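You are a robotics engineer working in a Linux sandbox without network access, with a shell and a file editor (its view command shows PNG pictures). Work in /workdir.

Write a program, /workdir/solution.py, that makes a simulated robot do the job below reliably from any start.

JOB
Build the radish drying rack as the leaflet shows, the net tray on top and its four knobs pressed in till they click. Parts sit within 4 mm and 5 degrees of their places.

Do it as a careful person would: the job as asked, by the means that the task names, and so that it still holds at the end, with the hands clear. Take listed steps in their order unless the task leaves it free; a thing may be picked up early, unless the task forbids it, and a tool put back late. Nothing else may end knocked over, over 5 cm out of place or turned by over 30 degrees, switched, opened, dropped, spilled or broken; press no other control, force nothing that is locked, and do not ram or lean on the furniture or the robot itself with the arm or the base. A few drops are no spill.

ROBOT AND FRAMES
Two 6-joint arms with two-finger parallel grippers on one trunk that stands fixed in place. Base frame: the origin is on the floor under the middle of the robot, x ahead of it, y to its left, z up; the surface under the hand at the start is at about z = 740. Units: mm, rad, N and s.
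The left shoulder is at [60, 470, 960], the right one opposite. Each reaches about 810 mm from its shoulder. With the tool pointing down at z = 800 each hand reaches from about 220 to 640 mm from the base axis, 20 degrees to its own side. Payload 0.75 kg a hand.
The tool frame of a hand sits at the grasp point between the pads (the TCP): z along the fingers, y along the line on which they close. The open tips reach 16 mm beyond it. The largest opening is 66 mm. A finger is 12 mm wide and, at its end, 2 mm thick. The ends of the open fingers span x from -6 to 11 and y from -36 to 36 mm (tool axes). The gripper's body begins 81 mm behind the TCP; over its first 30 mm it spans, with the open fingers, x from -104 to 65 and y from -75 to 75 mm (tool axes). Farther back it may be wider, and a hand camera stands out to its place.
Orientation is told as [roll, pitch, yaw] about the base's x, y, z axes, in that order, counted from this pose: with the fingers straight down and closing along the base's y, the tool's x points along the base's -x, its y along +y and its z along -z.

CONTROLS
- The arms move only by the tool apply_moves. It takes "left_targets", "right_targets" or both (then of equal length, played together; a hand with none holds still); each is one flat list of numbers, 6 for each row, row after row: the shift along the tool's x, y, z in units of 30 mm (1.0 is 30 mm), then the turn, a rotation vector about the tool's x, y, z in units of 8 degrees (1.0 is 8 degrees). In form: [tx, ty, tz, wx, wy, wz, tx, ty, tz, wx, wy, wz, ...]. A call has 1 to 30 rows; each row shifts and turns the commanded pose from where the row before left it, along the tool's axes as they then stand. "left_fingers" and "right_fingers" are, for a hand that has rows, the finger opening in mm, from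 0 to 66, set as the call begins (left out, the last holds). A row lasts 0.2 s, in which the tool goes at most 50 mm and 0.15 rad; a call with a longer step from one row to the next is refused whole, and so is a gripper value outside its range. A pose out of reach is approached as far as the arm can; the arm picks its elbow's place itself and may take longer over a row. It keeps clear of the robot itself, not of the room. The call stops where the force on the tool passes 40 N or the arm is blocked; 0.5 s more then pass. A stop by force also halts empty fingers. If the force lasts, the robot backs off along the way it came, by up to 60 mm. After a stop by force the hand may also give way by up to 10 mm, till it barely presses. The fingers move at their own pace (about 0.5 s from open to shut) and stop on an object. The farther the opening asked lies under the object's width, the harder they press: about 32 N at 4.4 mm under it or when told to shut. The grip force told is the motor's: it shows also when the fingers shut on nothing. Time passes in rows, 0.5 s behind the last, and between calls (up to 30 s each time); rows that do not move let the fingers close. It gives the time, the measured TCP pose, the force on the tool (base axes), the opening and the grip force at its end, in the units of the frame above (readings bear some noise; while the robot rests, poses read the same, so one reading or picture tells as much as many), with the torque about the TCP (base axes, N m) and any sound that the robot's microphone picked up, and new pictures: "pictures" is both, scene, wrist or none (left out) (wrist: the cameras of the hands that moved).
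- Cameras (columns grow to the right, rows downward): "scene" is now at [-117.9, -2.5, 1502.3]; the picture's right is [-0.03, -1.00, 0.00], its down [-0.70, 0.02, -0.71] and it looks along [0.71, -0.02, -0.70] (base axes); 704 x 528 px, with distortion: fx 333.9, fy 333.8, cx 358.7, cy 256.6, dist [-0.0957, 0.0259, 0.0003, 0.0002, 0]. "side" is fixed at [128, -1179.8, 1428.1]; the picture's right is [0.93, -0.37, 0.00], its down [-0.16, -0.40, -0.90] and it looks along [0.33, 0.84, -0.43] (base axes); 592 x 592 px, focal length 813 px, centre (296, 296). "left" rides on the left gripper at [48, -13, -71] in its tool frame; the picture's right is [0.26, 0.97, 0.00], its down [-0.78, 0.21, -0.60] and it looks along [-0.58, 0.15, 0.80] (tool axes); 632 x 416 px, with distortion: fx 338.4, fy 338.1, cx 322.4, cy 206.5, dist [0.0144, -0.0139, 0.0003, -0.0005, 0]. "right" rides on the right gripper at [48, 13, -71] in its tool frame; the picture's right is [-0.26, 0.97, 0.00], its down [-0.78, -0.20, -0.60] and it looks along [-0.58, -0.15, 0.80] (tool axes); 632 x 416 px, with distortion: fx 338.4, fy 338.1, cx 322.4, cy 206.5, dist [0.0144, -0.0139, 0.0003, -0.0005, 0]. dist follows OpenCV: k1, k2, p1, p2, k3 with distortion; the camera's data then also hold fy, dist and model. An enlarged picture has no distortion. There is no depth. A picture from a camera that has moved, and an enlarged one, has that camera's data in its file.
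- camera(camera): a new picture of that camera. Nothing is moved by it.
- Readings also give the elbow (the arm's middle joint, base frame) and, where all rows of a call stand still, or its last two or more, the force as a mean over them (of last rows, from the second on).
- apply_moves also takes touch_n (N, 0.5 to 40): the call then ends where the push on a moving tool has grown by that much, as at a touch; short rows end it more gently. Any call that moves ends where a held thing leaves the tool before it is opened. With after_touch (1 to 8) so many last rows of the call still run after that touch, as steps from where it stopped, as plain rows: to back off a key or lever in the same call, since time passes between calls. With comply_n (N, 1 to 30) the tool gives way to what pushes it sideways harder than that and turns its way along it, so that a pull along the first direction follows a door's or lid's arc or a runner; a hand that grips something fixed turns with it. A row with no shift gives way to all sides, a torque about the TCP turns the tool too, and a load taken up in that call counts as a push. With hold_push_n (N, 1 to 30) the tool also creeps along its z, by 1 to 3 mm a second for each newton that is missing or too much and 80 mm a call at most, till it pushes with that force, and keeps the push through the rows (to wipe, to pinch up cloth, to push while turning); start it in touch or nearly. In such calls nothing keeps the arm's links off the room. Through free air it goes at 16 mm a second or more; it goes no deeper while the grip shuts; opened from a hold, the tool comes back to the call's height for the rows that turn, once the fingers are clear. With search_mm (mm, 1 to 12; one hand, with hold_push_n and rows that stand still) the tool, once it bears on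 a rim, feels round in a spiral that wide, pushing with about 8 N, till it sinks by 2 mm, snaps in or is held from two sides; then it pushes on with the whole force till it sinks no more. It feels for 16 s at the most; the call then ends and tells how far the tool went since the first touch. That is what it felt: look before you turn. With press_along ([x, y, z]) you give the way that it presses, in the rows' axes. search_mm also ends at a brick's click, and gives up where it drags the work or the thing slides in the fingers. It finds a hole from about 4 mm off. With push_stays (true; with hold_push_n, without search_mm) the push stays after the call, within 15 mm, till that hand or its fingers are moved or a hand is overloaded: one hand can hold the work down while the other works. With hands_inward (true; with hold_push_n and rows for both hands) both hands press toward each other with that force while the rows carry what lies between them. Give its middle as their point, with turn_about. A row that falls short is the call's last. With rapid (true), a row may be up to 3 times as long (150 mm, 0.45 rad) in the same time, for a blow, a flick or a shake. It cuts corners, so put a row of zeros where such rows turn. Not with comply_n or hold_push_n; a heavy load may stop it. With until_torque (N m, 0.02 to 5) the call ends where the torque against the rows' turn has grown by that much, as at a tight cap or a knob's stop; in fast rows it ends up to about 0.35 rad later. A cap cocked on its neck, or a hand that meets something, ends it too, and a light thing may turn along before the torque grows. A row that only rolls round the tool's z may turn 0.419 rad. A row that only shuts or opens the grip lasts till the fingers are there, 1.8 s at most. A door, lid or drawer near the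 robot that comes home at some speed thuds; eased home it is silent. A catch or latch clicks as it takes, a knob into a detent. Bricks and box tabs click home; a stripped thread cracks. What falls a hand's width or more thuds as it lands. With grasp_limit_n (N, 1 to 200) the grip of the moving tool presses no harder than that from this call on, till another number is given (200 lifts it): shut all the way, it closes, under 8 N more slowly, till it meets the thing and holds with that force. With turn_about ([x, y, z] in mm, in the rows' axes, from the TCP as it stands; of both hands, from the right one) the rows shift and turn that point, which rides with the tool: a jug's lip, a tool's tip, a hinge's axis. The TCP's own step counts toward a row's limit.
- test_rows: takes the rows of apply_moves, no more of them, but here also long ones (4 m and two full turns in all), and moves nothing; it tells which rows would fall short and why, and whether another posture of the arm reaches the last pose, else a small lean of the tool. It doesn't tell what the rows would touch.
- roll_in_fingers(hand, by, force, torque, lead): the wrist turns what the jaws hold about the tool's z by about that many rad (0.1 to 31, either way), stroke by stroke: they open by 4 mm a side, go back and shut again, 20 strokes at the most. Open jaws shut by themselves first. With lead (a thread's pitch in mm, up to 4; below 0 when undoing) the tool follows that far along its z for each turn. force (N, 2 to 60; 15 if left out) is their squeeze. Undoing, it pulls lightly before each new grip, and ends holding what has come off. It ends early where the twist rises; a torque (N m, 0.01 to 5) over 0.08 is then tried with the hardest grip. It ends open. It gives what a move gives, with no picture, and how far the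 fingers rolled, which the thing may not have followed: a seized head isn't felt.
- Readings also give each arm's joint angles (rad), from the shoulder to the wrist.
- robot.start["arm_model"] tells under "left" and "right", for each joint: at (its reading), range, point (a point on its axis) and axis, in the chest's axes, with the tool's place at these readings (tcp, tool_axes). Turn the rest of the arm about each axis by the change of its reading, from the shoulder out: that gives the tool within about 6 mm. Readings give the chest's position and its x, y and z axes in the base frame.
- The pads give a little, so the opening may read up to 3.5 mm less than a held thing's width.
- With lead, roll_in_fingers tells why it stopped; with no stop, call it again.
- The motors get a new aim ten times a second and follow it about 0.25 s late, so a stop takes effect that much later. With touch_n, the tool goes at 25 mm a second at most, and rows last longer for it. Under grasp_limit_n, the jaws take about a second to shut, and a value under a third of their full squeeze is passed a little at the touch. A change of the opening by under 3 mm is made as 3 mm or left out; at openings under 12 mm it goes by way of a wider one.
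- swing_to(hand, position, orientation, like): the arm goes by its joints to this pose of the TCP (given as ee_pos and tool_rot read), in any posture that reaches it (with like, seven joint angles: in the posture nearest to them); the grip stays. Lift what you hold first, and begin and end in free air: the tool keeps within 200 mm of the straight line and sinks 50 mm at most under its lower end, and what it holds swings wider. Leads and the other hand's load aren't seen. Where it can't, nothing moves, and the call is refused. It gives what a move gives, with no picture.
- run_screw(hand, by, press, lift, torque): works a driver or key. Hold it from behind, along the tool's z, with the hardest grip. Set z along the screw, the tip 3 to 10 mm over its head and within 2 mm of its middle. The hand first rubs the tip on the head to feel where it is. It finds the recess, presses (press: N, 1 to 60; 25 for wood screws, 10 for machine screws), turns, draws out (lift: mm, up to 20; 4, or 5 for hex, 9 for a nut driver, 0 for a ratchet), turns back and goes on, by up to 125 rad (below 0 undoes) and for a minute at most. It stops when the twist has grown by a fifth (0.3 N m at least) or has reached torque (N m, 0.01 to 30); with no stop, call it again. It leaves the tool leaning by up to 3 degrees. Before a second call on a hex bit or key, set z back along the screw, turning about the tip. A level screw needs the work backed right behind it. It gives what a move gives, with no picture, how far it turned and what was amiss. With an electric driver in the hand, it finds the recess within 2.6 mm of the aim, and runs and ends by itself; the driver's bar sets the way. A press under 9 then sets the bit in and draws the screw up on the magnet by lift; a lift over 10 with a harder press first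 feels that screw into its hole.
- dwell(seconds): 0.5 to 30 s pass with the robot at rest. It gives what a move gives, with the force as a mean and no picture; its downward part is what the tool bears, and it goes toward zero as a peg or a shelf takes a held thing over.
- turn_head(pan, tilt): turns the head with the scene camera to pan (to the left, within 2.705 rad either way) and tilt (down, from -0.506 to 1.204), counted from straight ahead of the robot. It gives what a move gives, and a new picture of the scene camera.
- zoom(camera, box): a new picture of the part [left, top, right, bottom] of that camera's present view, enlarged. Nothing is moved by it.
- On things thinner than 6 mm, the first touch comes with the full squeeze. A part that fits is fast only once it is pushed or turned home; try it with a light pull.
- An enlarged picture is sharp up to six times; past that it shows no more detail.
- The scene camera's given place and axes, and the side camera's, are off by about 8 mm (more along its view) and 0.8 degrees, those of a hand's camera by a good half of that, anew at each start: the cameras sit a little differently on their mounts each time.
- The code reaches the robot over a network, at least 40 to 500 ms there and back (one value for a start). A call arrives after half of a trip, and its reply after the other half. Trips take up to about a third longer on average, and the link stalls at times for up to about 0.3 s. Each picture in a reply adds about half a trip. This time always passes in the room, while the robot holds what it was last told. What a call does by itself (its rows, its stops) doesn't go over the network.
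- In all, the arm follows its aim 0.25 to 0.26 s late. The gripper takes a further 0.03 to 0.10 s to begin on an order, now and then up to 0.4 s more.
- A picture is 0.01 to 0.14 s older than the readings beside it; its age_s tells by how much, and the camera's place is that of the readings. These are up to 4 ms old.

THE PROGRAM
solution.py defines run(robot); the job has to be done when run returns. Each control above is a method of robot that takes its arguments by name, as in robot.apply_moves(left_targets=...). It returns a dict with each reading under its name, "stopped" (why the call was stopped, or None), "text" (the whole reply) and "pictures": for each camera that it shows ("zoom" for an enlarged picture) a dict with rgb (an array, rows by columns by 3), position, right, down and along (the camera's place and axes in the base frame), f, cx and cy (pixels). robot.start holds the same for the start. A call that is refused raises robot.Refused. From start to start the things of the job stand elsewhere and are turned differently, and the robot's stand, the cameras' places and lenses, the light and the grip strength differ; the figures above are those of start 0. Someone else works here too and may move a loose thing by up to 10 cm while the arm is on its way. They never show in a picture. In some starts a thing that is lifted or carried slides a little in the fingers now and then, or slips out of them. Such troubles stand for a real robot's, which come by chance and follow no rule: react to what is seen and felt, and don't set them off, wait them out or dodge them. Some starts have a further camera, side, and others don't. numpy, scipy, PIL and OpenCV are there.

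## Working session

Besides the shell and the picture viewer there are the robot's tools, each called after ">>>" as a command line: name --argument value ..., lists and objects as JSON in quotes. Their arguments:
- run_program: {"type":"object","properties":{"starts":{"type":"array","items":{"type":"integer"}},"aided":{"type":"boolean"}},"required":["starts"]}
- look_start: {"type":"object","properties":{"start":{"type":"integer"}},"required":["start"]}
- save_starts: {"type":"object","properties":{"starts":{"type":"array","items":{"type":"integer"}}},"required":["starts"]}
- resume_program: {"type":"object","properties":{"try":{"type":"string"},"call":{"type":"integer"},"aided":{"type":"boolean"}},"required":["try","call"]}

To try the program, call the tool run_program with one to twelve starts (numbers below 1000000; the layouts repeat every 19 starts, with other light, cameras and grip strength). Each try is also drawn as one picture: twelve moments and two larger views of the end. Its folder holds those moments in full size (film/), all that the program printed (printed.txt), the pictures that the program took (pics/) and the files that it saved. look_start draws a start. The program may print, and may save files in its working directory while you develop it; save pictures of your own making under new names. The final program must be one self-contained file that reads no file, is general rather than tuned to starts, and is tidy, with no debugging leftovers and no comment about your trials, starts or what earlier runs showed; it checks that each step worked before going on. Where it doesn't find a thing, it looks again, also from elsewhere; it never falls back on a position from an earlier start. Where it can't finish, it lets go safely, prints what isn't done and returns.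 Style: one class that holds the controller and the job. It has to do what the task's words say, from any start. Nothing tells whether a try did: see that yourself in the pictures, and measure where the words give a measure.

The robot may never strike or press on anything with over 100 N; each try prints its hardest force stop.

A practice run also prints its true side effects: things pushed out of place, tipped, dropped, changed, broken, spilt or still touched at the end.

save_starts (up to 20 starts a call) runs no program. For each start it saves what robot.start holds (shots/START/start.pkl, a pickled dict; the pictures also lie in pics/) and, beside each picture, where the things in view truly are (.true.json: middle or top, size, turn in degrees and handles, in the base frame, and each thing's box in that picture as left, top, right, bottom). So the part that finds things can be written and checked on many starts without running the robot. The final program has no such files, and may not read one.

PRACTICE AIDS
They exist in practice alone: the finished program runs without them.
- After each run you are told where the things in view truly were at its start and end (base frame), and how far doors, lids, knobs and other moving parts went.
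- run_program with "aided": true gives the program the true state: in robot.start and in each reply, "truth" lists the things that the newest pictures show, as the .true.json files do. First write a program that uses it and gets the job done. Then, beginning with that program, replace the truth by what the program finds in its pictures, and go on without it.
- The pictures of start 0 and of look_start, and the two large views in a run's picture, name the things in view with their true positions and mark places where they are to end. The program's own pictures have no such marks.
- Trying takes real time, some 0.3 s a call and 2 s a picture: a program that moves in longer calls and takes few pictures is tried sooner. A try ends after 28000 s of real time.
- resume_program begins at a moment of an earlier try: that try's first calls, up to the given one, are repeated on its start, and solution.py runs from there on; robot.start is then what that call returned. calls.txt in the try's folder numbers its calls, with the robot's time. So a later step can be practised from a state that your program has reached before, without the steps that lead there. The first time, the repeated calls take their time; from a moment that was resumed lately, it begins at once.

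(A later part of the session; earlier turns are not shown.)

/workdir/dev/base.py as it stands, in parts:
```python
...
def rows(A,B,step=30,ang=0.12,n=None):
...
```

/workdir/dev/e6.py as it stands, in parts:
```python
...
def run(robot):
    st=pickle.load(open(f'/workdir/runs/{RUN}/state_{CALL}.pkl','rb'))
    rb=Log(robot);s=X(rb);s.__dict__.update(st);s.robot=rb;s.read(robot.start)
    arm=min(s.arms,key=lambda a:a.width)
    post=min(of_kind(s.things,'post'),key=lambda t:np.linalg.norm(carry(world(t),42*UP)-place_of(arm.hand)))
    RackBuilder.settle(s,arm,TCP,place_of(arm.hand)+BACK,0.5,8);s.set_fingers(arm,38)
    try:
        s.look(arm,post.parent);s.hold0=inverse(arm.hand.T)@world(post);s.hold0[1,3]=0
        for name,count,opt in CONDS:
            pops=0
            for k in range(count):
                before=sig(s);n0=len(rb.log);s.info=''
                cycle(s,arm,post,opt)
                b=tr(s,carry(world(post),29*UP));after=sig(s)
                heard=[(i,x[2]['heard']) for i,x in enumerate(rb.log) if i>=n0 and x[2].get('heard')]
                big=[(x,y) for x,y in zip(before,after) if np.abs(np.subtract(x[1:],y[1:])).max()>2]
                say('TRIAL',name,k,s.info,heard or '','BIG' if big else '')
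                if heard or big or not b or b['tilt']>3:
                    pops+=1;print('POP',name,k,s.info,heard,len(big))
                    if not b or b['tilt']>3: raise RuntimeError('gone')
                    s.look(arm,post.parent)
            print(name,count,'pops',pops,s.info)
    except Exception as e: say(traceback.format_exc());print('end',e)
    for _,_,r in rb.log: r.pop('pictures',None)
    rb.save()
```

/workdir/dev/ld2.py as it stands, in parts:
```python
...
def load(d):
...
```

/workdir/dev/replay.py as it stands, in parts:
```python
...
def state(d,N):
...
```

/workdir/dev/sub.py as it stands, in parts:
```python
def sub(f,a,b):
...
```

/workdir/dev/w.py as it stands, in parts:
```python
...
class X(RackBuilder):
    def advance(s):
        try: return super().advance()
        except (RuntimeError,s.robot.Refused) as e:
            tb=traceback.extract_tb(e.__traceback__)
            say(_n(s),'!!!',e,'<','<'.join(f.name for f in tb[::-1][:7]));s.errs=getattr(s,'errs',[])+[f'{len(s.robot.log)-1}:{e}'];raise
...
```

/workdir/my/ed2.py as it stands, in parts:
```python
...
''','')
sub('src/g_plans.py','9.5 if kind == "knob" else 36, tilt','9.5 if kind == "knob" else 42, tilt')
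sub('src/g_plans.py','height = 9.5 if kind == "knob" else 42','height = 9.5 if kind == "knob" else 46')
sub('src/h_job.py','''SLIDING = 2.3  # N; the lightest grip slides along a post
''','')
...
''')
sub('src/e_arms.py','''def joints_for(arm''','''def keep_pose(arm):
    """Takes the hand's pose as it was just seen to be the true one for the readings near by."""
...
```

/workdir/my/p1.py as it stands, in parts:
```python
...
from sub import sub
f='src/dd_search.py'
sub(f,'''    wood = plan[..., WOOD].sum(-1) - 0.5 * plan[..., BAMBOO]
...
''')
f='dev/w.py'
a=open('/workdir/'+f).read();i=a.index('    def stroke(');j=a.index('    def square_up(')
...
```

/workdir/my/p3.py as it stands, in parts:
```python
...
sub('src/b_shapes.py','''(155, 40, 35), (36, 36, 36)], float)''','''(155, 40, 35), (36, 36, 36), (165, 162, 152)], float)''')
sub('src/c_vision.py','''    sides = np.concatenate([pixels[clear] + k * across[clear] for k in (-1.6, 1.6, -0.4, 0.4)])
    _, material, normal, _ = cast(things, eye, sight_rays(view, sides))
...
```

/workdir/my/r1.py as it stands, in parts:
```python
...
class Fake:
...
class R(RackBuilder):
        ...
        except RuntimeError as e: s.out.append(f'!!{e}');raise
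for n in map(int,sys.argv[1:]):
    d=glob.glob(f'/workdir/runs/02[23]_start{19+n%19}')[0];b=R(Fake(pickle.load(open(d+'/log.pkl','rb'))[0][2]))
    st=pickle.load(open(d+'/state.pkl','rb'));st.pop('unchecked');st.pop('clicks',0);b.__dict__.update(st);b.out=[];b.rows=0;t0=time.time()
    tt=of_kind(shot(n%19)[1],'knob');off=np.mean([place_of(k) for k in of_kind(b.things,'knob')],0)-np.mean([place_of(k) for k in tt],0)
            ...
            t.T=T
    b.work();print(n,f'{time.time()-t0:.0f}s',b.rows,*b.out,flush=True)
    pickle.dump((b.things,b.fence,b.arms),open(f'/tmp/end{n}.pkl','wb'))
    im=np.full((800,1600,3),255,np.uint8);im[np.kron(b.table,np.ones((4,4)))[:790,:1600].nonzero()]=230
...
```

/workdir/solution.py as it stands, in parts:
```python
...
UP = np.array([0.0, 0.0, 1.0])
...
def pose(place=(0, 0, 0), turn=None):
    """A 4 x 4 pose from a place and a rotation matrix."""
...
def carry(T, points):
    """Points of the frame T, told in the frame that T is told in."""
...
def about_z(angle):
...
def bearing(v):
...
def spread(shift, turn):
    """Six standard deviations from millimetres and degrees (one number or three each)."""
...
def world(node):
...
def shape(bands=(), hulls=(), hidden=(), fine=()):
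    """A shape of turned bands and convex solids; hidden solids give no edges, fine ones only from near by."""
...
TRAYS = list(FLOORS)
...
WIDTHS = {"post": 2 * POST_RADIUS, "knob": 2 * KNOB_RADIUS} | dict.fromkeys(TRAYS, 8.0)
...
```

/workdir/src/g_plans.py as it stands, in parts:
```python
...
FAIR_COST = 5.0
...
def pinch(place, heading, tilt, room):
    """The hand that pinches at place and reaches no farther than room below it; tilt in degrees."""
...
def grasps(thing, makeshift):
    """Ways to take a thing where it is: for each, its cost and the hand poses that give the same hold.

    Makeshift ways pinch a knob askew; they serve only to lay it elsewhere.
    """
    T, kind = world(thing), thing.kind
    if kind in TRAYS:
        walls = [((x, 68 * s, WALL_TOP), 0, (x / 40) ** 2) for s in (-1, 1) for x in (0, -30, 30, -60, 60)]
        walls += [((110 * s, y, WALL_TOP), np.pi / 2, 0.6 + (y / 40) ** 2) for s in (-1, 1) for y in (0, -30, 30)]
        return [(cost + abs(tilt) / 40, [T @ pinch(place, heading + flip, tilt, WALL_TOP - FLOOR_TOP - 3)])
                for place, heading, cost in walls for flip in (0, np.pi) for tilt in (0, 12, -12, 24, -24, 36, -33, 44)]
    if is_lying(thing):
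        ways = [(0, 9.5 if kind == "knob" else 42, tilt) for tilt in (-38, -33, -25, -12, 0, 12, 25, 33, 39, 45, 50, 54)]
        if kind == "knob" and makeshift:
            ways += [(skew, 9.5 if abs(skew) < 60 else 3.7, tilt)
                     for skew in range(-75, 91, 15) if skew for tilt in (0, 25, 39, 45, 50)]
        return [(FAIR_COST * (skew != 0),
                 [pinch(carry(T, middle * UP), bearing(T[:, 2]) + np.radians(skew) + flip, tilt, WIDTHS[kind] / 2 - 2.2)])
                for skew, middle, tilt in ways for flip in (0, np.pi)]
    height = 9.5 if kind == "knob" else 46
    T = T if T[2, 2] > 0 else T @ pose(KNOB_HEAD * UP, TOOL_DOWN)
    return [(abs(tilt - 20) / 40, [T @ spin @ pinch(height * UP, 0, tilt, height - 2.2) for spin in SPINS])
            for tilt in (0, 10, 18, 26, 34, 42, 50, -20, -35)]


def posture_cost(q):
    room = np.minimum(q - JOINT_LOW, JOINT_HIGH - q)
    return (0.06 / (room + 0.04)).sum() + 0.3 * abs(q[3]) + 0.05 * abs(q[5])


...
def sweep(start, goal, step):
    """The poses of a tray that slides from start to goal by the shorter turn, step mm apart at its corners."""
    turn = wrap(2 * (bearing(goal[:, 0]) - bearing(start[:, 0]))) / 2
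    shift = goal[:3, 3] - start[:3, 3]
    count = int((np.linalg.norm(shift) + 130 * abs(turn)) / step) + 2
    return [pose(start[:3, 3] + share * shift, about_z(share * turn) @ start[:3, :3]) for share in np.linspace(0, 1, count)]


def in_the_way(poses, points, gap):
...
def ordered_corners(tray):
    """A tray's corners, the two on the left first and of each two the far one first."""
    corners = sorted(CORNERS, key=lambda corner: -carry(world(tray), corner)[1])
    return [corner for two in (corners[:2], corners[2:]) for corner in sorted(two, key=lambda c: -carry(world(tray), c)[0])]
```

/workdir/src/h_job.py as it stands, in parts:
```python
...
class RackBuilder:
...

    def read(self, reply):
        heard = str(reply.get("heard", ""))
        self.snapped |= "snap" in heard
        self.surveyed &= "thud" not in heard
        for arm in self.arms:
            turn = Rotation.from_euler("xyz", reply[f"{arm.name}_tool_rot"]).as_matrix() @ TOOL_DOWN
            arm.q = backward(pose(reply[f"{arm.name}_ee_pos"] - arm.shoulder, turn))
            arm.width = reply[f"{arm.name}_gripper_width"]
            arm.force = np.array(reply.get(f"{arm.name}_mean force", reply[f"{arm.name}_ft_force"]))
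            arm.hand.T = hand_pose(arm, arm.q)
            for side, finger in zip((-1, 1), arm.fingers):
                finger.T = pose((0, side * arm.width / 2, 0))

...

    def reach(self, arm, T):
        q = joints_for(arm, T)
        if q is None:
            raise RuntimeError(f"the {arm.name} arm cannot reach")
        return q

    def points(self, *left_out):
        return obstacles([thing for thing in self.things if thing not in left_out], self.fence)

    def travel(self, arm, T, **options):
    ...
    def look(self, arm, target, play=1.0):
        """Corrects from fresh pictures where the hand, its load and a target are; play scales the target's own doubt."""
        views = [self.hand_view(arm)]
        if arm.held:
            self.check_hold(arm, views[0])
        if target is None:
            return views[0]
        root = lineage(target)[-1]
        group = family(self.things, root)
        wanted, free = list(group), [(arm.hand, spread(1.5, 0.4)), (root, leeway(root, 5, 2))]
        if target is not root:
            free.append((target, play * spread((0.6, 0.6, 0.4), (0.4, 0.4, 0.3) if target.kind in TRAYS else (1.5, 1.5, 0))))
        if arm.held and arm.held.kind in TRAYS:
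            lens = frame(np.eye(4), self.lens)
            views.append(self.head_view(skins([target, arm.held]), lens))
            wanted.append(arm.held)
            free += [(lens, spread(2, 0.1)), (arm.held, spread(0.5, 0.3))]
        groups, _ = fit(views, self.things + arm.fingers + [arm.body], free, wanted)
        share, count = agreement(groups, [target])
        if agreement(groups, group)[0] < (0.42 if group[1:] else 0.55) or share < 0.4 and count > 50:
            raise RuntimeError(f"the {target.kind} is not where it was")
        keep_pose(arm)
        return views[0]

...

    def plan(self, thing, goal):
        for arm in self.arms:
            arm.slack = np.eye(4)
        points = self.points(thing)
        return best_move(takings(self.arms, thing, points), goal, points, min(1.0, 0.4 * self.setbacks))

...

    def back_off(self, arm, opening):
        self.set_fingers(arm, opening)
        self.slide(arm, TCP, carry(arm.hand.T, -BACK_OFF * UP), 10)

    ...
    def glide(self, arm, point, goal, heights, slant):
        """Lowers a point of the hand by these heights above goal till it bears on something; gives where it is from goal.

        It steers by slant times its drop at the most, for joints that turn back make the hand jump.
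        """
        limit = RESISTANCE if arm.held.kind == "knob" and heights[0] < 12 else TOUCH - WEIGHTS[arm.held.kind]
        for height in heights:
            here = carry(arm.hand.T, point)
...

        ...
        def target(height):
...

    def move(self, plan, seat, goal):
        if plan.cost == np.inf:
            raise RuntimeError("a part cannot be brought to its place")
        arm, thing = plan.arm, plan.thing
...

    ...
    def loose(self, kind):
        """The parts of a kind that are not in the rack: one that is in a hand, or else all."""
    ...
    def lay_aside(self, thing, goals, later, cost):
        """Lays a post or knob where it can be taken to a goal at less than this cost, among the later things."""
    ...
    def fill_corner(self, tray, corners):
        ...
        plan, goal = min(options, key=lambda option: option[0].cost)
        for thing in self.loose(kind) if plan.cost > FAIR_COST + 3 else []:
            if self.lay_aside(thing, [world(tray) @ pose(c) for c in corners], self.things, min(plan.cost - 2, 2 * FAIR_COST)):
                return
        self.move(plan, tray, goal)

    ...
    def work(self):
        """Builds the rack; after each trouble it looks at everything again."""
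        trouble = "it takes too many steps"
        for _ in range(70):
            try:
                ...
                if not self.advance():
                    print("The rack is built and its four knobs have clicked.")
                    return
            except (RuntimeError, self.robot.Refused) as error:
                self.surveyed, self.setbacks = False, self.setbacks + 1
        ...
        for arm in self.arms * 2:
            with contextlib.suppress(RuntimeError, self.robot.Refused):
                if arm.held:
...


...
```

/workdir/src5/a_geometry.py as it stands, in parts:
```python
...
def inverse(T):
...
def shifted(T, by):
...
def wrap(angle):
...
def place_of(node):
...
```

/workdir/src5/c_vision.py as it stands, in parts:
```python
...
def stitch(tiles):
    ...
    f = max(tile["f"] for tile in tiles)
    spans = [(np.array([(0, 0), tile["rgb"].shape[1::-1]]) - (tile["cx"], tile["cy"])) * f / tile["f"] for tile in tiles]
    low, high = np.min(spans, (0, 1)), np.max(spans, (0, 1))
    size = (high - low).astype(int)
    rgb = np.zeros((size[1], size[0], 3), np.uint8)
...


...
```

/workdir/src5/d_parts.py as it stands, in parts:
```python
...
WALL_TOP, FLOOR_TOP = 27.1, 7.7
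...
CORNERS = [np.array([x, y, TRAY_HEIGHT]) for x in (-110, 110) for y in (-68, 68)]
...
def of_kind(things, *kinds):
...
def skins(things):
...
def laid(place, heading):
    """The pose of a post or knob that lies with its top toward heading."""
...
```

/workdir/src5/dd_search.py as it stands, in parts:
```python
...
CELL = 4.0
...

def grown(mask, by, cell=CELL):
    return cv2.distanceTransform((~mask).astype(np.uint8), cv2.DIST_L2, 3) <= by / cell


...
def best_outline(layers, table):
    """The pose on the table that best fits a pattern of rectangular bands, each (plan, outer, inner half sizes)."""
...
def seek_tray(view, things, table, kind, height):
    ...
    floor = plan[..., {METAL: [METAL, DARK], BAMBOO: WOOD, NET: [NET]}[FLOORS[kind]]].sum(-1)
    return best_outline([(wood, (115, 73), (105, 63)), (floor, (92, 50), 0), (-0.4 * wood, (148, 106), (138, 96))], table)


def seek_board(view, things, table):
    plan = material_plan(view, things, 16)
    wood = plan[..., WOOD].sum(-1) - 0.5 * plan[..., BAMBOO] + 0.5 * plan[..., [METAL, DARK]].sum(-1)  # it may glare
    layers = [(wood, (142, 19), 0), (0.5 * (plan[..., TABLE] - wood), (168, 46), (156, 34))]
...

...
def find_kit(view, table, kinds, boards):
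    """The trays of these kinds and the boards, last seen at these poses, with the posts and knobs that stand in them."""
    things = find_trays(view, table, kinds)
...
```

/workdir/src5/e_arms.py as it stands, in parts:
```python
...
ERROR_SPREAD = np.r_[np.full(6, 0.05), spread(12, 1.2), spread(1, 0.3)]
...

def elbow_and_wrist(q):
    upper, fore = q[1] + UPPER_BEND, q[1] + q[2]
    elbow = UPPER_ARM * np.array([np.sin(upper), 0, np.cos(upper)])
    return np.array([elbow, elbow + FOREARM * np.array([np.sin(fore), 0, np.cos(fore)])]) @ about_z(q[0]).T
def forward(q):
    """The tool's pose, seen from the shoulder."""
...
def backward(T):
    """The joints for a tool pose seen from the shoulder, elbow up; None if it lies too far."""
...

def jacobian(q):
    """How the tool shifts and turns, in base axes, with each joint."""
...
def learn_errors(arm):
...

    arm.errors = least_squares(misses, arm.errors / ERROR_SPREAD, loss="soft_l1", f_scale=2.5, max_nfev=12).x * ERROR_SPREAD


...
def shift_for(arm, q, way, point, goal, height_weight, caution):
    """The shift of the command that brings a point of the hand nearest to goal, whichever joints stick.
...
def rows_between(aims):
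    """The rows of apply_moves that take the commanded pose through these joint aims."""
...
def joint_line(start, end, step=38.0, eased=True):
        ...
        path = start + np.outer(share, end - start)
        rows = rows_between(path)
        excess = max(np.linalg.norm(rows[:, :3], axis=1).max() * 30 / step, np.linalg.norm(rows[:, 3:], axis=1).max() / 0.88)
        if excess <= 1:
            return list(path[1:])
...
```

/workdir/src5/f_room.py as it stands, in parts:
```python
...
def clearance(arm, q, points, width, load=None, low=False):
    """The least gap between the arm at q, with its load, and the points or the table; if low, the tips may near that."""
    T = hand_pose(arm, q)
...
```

```bash
cd /workdir; python - <<'E'
import sys;sys.path.insert(0,'dev')
from sub import sub
sub('src/c_vision.py','''    spans = [(np.array([(0, 0), tile["rgb"].shape[1::-1]]) - (tile["cx"], tile["cy"])) * f / tile["f"] for tile in tiles]
''','''    spans = [(np.array([(0, 0), tile["rgb"].shape[1::-1]]) - (tile["cx"], tile["cy"])) * f / tile["f"]
             for tile in tiles]
''')
sub('src/dd_search.py','''    return best_outline([(wood, (115, 73), (105, 63)), (floor, (92, 50), 0), (-0.4 * wood, (148, 106), (138, 96))], table)
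''','''    layers = [(wood, (115, 73), (105, 63)), (floor, (92, 50), 0), (-0.4 * wood, (148, 106), (138, 96))]
    return best_outline(layers, table)
''')
sub('src/dd_search.py','''"""The trays of these kinds and the boards, last seen at these poses, with the posts and knobs that stand in them."""''','''"""The trays of these kinds and the boards, last seen at these poses, with the posts and knobs in them."""''')
sub('src/dd_search.py','''def seek_board(view, things, table):
''','''def seek_board(view, things, table):
    """The likeliest pose of a peg board that is not among these things."""
''')
sub('src/dd_search.py','''def grown(mask, by, cell=CELL):
''','''def grown(mask, by, cell=CELL):
    """A mask widened by so many mm."""
''')
sub('src/e_arms.py','''    arm.errors = least_squares(misses, arm.errors / ERROR_SPREAD, loss="soft_l1", f_scale=2.5, max_nfev=12).x * ERROR_SPREAD
''','''    result = least_squares(misses, arm.errors / ERROR_SPREAD, loss="soft_l1", f_scale=2.5, max_nfev=12)
    arm.errors = result.x * ERROR_SPREAD
''')
sub('src/e_arms.py','''        rows = rows_between(path)
        excess = max(np.linalg.norm(rows[:, :3], axis=1).max() * 30 / step, np.linalg.norm(rows[:, 3:], axis=1).max() / 0.88)
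''','''        shift, turn = np.linalg.norm(rows_between(path).reshape(-1, 2, 3), axis=2).max(0)
        excess = max(shift * 30 / step, turn / 0.88)
''')
sub('src/e_arms.py','''def elbow_and_wrist(q):
''','''def elbow_and_wrist(q):
    """Their places, seen from the shoulder."""
''')
sub('src/f_room.py','''"""The least gap between the arm at q, with its load, and the points or the table; if low, the tips may near that."""''','''"""The least gap from the arm at q and its load to the points or the table; if low, the tips may near the table."""''')
sub('src/g_plans.py','''        ways = [(0, 9.5 if kind == "knob" else 42, tilt) for tilt in (-38, -33, -25, -12, 0, 12, 25, 33, 39, 45, 50, 54)]
''','''        ways = [(0, 9.5 if kind == "knob" else 42, tilt)
                for tilt in (-38, -33, -25, -12, 0, 12, 25, 33, 39, 45, 50, 54)]
''')
sub('src/g_plans.py','''        return [(FAIR_COST * (skew != 0),
                 [pinch(carry(T, middle * UP), bearing(T[:, 2]) + np.radians(skew) + flip, tilt, WIDTHS[kind] / 2 - 2.2)])
                for skew, middle, tilt in ways for flip in (0, np.pi)]
''','''        axis, room = bearing(T[:, 2]), WIDTHS[kind] / 2 - 2.2
        return [(FAIR_COST * (skew != 0), [pinch(carry(T, middle * UP), axis + np.radians(skew) + flip, tilt, room)])
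                for skew, middle, tilt in ways for flip in (0, np.pi)]
''')
sub('src/g_plans.py','''    return [pose(start[:3, 3] + share * shift, about_z(share * turn) @ start[:3, :3]) for share in np.linspace(0, 1, count)]
''','''    return [pose(start[:3, 3] + share * shift, about_z(share * turn) @ start[:3, :3])
            for share in np.linspace(0, 1, count)]
''')
sub('src/g_plans.py','''    return [corner for two in (corners[:2], corners[2:]) for corner in sorted(two, key=lambda c: -carry(world(tray), c)[0])]
''','''    return [corner for two in (corners[:2], corners[2:])
            for corner in sorted(two, key=lambda corner: -carry(world(tray), corner)[0])]
''')
sub('src/g_plans.py','''def posture_cost(q):
''','''def posture_cost(q):
    """Grows near the joints' limits and with a twisted wrist."""
''')
J='src/h_job.py'
sub(J,'''"""Corrects from fresh pictures where the hand, its load and a target are; play scales the target's own doubt."""''','''"""Corrects from fresh pictures where the hand, its load and a target are; play scales the target's doubt."""''')
sub(J,'''            free.append((target, play * spread((0.6, 0.6, 0.4), (0.4, 0.4, 0.3) if target.kind in TRAYS else (1.5, 1.5, 0))))
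''','''            sway = (0.4, 0.4, 0.3) if target.kind in TRAYS else (1.5, 1.5, 0)
            free.append((target, play * spread((0.6, 0.6, 0.4), sway)))
''')
sub(J,'''"""Lowers a point of the hand by these heights above goal till it bears on something; gives where it is from goal.''','''"""Lowers a point of the hand to these heights above goal till it meets something; gives its offset from goal.''')
sub(J,'''        for thing in self.loose(kind) if plan.cost > FAIR_COST + 3 else []:
            if self.lay_aside(thing, [world(tray) @ pose(c) for c in corners], self.things, min(plan.cost - 2, 2 * FAIR_COST)):
                return
''','''        goals = [world(tray) @ pose(corner) for corner in corners]
        for thing in self.loose(kind) if plan.cost > FAIR_COST + 3 else []:
            if self.lay_aside(thing, goals, self.things, min(plan.cost - 2, 2 * FAIR_COST)):
                return
''')
sub(J,'''    def read(self, reply):
''','''    def read(self, reply):
        """Takes in the readings of a reply, and what was heard: a knob's click, or something that fell."""
''')
sub(J,'''    def reach(self, arm, T):
''','''    def reach(self, arm, T):
        """The joints for a hand pose."""
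''')
sub(J,'''    def points(self, *left_out):
''','''    def points(self, *left_out):
        """All that the arms keep clear of, apart from these things."""
''')
sub(J,'''    def plan(self, thing, goal):
''','''    def plan(self, thing, goal):
        """The best arm and hold for bringing a thing to goal; after setbacks it also tries others."""
''')
sub(J,'''    def back_off(self, arm, opening):
''','''    def back_off(self, arm, opening):
        """Opens the fingers and draws the hand back along them."""
''')
sub(J,'''    def move(self, plan, seat, goal):
''','''    def move(self, plan, seat, goal):
        """Takes the plan's thing, unless it is in the hand already, and leaves it at goal."""
''')
E
python build.py; awk 'length>120{print FILENAME": "FNR": "length}' solution.py; grep -n "backward(" src/h_job.py
```

```text
2073 lines
47:            arm.q = backward(pose(reply[f"{arm.name}_ee_pos"] - arm.shoulder, turn))
92:            aim = backward(shifted(forward(aims[-1]), shift_for(arm, q, arm.way, point, place, height_weight, caution)))
422:        self.send(arm, [backward(shifted(forward(arm.aim), share * shift)) for share in (0.3, 0.65, 1)])
```

```bash
cd /workdir; python - <<'E'
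import sys;sys.path.insert(0,'dev')
from sub import sub
J='src/h_job.py'
sub('src/e_arms.py','''def jacobian(q):''','''def shifted_aim(aim, by):
    """The joint aim for a commanded pose that is shifted without a turn."""
    found = backward(shifted(forward(aim), by))
    if found is None:
        raise RuntimeError("an arm cannot reach")
    return aim + wrap(found - aim)


def jacobian(q):''')
sub(J,'''            aim = backward(shifted(forward(aims[-1]), shift_for(arm, q, arm.way, point, place, height_weight, caution)))
            if aim is None:
                raise RuntimeError(f"the {arm.name} arm cannot reach")
            aim = aims[-1] + wrap(aim - aims[-1])
''','''            aim = shifted_aim(aims[-1], shift_for(arm, q, arm.way, point, place, height_weight, caution))
''')
sub(J,'''[backward(shifted(forward(arm.aim), share * shift)) for share''','''[shifted_aim(arm.aim, share * shift) for share''')
sub(J,'''        trouble = "it takes too many steps"
''','''        trouble, troubles = "it takes too many steps", (RuntimeError, ValueError, LookupError, self.robot.Refused)
''')
sub(J,'''            except (RuntimeError, self.robot.Refused) as error:''','''            except troubles as error:''')
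s=open(J).read();s=s.replace('contextlib.suppress(RuntimeError, self.robot.Refused)','contextlib.suppress(*troubles)');open(J,'w').write(s)
sub('dev/w.py','except (RuntimeError,s.robot.Refused) as e:','except Exception as e:')
E
cat > my/r2.py <<'E'
# rehearsal: a knob has fallen somewhere round the rack
import sys
src=open('/workdir/my/r1.py').read();exec(src[:src.index('for n in map(int')])
import copy,io,contextlib
N=int(sys.argv[1])
for n in map(int,sys.argv[2:]):
    d=glob.glob(f'/workdir/runs/02[23]_start{19+n%19}')[0];start=pickle.load(open(d+'/log.pkl','rb'))[0][2]
    for trial in range(N):
        b=R(Fake(start));st=pickle.load(open(d+'/state.pkl','rb'));st.pop('unchecked');st.pop('clicks',0);b.__dict__.update(st);b.out=[];b.rows=0;t0=time.time()
        b.things,b.fence,b.arms=pickle.load(open(f'/tmp/end{n}.pkl','rb'));b.calibrated=True
        rng=np.random.default_rng(100*n+trial);k=of_kind(b.things,'knob')[rng.integers(4)];top=k.parent;p0=place_of(k);k.parent=None
        others=[t for t in b.things if t is not k]
        base=of_kind(b.things,TRAYS[0])[0];low=skins([base]+of_kind(b.things,'board'));tree=KDTree(low[:,:2])
        mode=['free','touch','net','nettouch'][trial%4]
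        while True:
            h=rng.uniform(0,7)
            if mode.startswith('net'):
                P=carry(world(top),(rng.uniform(-100,100),rng.uniform(-58,58),FLOOR_TOP+11.65));k.T=laid(P,h)
                L=carry(inverse(world(top)),skins([k]));gap=min((np.array([106,64])-np.abs(L[:,:2]).max(0)).min(),KDTree(np.array(CORNERS)[:,:2]).query(L[:,:2])[0].min()-13.4)
                if 0<gap<(1.5 if mode=='nettouch' else 99): break
            else:
                P=np.r_[p0[:2]+rng.normal(0,70,2),751.65];k.T=laid(P,h);S=skins([k]);gap=tree.query(S[:,:2])[0].min()
                inside_=[np.all(np.abs(carry(inverse(world(t)),S)[:,:2])<t.shape.high[:2]-(9.4 if t is base else 0),1).any() for t in [base]+of_kind(b.things,'board')]
                if P[0]>240 and not any(inside_) and 1.5<gap<(3 if mode=='touch' else 999): break
        b.clicked={0,1,2,3};b.site=world(base)
        o=io.StringIO()
        with contextlib.redirect_stdout(o): b.work()
        print(n,trial,mode,np.round(carry(inverse(base.T),P)),f'h{np.degrees(h-bearing(base.T[:,0]))%360:.0f} gap {gap:.0f}','OK' if 'is built' in o.getvalue() else 'FAIL '+o.getvalue().strip()[-45:],*b.out,f'{time.time()-t0:.0f}s',flush=True)
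E
python build.py dbg w; timeout 500 python my/r2.py 4 3 2>&1 | tail
```

```text
2221 lines
3 0 free [131.  53.  12.] h294 gap 5 FAIL nobs (a part cannot be brought to its place). 1s
3 1 touch [128. -15.  12.] h87 gap 3 FAIL nobs (a part cannot be brought to its place). 1s
3 2 net [-51.  24. 199.] h92 gap 21 OK k@450,540:L1.3 k:L3.9 2s
3 3 nettouch [ 85.  31. 199.] h16 gap 0 OK k@450,540:L8.1 k:L2.8 2s
```

```bash
cd /workdir; (timeout 550 python my/r2.py 16 2 4 6 8 10 > /tmp/ra.txt 2>&1 & timeout 550 python my/r2.py 16 3 7 12 17 18 > /tmp/rb.txt 2>&1; wait); cat /tmp/ra.txt /tmp/rb.txt | awk '{ok=($0~/ OK /); n[$3]++; g[$3]+=ok} END{for(k in n) print k,g[k],n[k]}'; cat /tmp/ra.txt /tmp/rb.txt | grep FAIL | sed 's/FAIL nobs (a part cannot be brought to its place)./X/' | cut -c1-90 | column -c 200
```

```text
net 35 40
nettouch 22 40
free 22 40
touch 25 40bash: column: command not found
```

```bash
cd /workdir; cat /tmp/ra.txt /tmp/rb.txt | grep FAIL | sed 's/FAIL nobs (a part cannot be brought to its place)./X/' | sort -k3,3 | cut -c1-75 | paste - - ; echo; cat /tmp/ra.txt /tmp/rb.txt | grep -E " (free|touch) .* OK" | cut -c1-85 | head -50 | paste - -
```

```text
10 4 free [135. 163.  12.] h324 gap 70 X 1s	10 8 free [ 40. 116.  12.] h41 gap 33 X 1s
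12 4 free [ 108. -188.   12.] h348 gap 96 X 1s	12 8 free [  39. -160.   12.] h224 gap 76 X 1s
17 0 free [-81.  90.  12.] h204 gap 3 X 2s	17 8 free [-151.   -6.   12.] h50 gap 4 X 2s
18 12 free [153. -54.  12.] h129 gap 17 X 1s	2 0 free [-90.  95.  12.] h320 gap 4 X 1s
2 4 free [ 33. 225.  12.] h56 gap 113 X 0s	3 0 free [131.  53.  12.] h294 gap 5 X 1s
3 12 free [182.  95.  12.] h160 gap 44 X 1s	3 4 free [177. -25.  12.] h18 gap 51 X 1s
6 0 free [ -83. -128.   12.] h10 gap 43 X 1s	6 12 free [135.  54.  12.] h120 gap 2 X 2s
6 8 free [-144.   40.   12.] h230 gap 7 X 2s	7 0 free [-103.  123.   12.] h95 gap 30 X 1s
7 4 free [-46.  94.  12.] h78 gap 9 X 1s	8 12 free [-60. 103.  12.] h229 gap 11 X 1s
17 2 net [-80. -38. 199.] h287 gap 5 X 1s	17 6 net [-91.  18. 199.] h265 gap 3 X 2s
2 6 net [ 79. -40. 199.] h88 gap 12 X 2s	3 6 net [-70.  42. 199.] h136 gap 3 X 2s
6 6 net [-91. -19. 199.] h309 gap 4 X 1s	10 15 nettouch [-74.  51. 199.] h178 gap 1 X 1s
10 7 nettouch [-28. -53. 199.] h154 gap 1 X 2s	12 11 nettouch [-96. -40. 199.] h292 gap 0 X 1s
17 11 nettouch [-93. -45. 199.] h31 gap 1 X 1s	17 15 nettouch [ 84. -34. 199.] h329 gap 1 X 1s
17 3 nettouch [-50.  44. 199.] h94 gap 0 X 2s	17 7 nettouch [-28.  44. 199.] h93 gap 1 X 2s
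18 11 nettouch [ 94. -32. 199.] h88 gap 0 X 1s	2 15 nettouch [ 87. -42. 199.] h286 gap 0 X 2s
2 3 nettouch [ 45. -53. 199.] h31 gap 1 X 2s	3 15 nettouch [-87.  43. 199.] h53 gap 1 X 2s
4 11 nettouch [ 74. -52. 199.] h44 gap 1 X 2s	4 15 nettouch [ 86. -33. 199.] h48 gap 1 X 1s
6 15 nettouch [ 79. -43. 199.] h281 gap 1 X 1s	6 7 nettouch [ 42.  50. 199.] h173 gap 1 X 2s
7 11 nettouch [-94. -35. 199.] h281 gap 1 X 1s	8 11 nettouch [-94. -29. 199.] h288 gap 1 X 2s
8 7 nettouch [ 90. -49. 199.] h110 gap 1 X 2s	12 1 touch [-131. -128.   12.] h205 gap 2 X 1s
12 9 touch [-116.  -95.   12.] h286 gap 3 X 1s	17 1 touch [129. -46.  12.] h272 gap 2 X 1s
17 13 touch [-124.  -99.   12.] h44 gap 2 X 1s	17 5 touch [-153.  -78.   12.] h305 gap 2 X 1s
18 13 touch [127. -55.  12.] h315 gap 2 X 1s	18 5 touch [-126.   46.   12.] h257 gap 2 X 2s
2 13 touch [-121.   98.   12.] h233 gap 2 X 1s	2 9 touch [138.  88.  12.] h204 gap 2 X 1s
3 1 touch [128. -15.  12.] h87 gap 3 X 1s	6 1 touch [-105.  -93.   12.] h188 gap 2 X 1s
6 5 touch [137. -39.  12.] h198 gap 2 X 1s	7 9 touch [148. -55.  12.] h116 gap 2 X 1s
8 1 touch [-135.  -25.   12.] h334 gap 2 X 2s	8 13 touch [-81.  86.  12.] h108 gap 2 X 1s

2 1 touch [-131.  -71.   12.] h99 gap 2 OK k@450,380:L8.3 k:L2.7 2s	2 5 touch [135. -19.  12.] h188 gap 2 OK k@450,-380:R4.7 k:R2.6 1s
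2 8 free [  57. -165.   12.] h4 gap 80 OK k:R3.4 2s	2 12 free [-132.  153.   12.] h208 gap 24 OK k:L4.7 1s
4 0 free [-120.  186.   12.] h335 gap 86 OK k@450,540:L7.1 k:L2.6 1s	4 1 touch [-40. -86.  12.] h357 gap 3 OK k@450,540:L7.8 k:L2.7 2s
4 4 free [-173.  100.   12.] h271 gap 38 OK k@450,540:L6.4 k:L2.7 1s	4 5 touch [-132.  -61.   12.] h175 gap 2 OK k:L4.3 1s
4 8 free [ -44. -124.   12.] h278 gap 39 OK k:L3.6 1s	4 9 touch [ 44. -93.  12.] h99 gap 2 OK k@450,-380:R7.5 k:R2.7 2s
4 12 free [ 94. -93.  12.] h205 gap 5 OK k@450,-380:R8.4 k:R5.4(9.3>13.4) 2s	4 13 touch [-208.  -13.   12.] h118 gap 2 OK k@450,540:L6.8 k:L2.6 1s
6 4 free [302. -74.  12.] h273 gap 57 OK k:L3.0 1s	6 9 touch [-128.   54.   12.] h201 gap 2 OK k:R6.7 1s
6 13 touch [-127.  -34.   12.] h201 gap 2 OK k@450,-380:R9.7 k:R2.6 1s	8 0 free [-155.  -53.   12.] h95 gap 18 OK k@450,560:L8.0 k:L2.7 2s
8 4 free [-198.  237.   12.] h8 gap 53 OK k@450,560:L6.2 k:L2.7 1s	8 5 touch [-136.   72.   12.] h65 gap 2 OK k@450,560:L10.0 k:L2.7 1s
8 8 free [288.  79.  12.] h191 gap 60 OK k:R2.9 1s	8 9 touch [-146.   72.   12.] h20 gap 3 OK k@450,560:L9.3 k:L2.6 1s
10 0 free [-146.  -13.   12.] h287 gap 17 OK k@450,380:L7.8 k:L2.8 1s	10 1 touch [-134.   53.   12.] h237 gap 2 OK k@450,380:L9.3 k:L2.8 2s
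10 5 touch [134. -79.  12.] h241 gap 3 OK k@450,-560:R9.3 k:R2.7 1s	10 9 touch [134.  46.  12.] h110 gap 2 OK k@450,-560:R10.4 k:R2.8 1s
10 12 free [299. 133.  12.] h28 gap 114 OK k@450,-560:R8.4 k:R2.8 1s	10 13 touch [-132.   74.   12.] h111 gap 2 OK k@450,380:L9.1 k:L2.7 1s
3 5 touch [-129.  -87.   12.] h207 gap 2 OK k@450,-380:R12.5 k:R2.8 2s	3 8 free [-211.   44.   12.] h235 gap 76 OK k:L2.8 1s
3 9 touch [-127.  -10.   12.] h98 gap 2 OK k@290,140:L9.3 k:L3.9 2s	3 13 touch [-68. -84.  12.] h324 gap 2 OK k@450,-380:R8.7 k:R2.8 2s
7 1 touch [-127.    8.   12.] h127 gap 2 OK k@450,400:L8.4 k:L2.6 1s	7 5 touch [-128.   -7.   12.] h152 gap 2 OK k:L4.9 1s
7 8 free [-241.  -42.   12.] h128 gap 9 OK k:L5.1 1s	7 12 free [-136.   75.   12.] h143 gap 3 OK k@450,400:L8.5 k:L2.6 1s
7 13 touch [-110.  -95.   12.] h140 gap 2 OK k@450,400:L9.8 k:L2.7 2s	12 0 free [ 149. -121.   12.] h55 gap 38 OK k@470,460:L10.7 k:L2.8 1s
12 5 touch [130. 165.  12.] h202 gap 2 OK k:L3.8 1s	12 12 free [ 77. 126.  12.] h228 gap 34 OK k@450,400:L2.7 k:L2.6 2s
12 13 touch [127. 232.  12.] h20 gap 2 OK k@450,420:L6.4 k:L2.6 1s	17 4 free [-107.  157.   12.] h256 gap 55 OK k@450,-400:R4.8 k:R2.7 2s
17 9 touch [-135.  -23.   12.] h322 gap 3 OK k@450,-400:R12.4 k:R2.6 1s	17 12 free [114. 204.  12.] h357 gap 82 OK k@450,380:L6.5 k:L2.7 2s
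18 0 free [-192.   94.   12.] h80 gap 62 OK k@450,380:L6.5 k:L2.8 3s	18 1 touch [-32.  95.  12.] h295 gap 2 OK k@450,380:L10.0 k:L2.8 2s
18 4 free [-162.  146.   12.] h82 gap 69 OK k:L2.8 2s	18 8 free [-115.  165.   12.] h76 gap 41 OK k:L3.0 1s
18 9 touch [-109.   95.   12.] h356 gap 2 OK k@450,380:L8.3 k:L2.8 2s	
```

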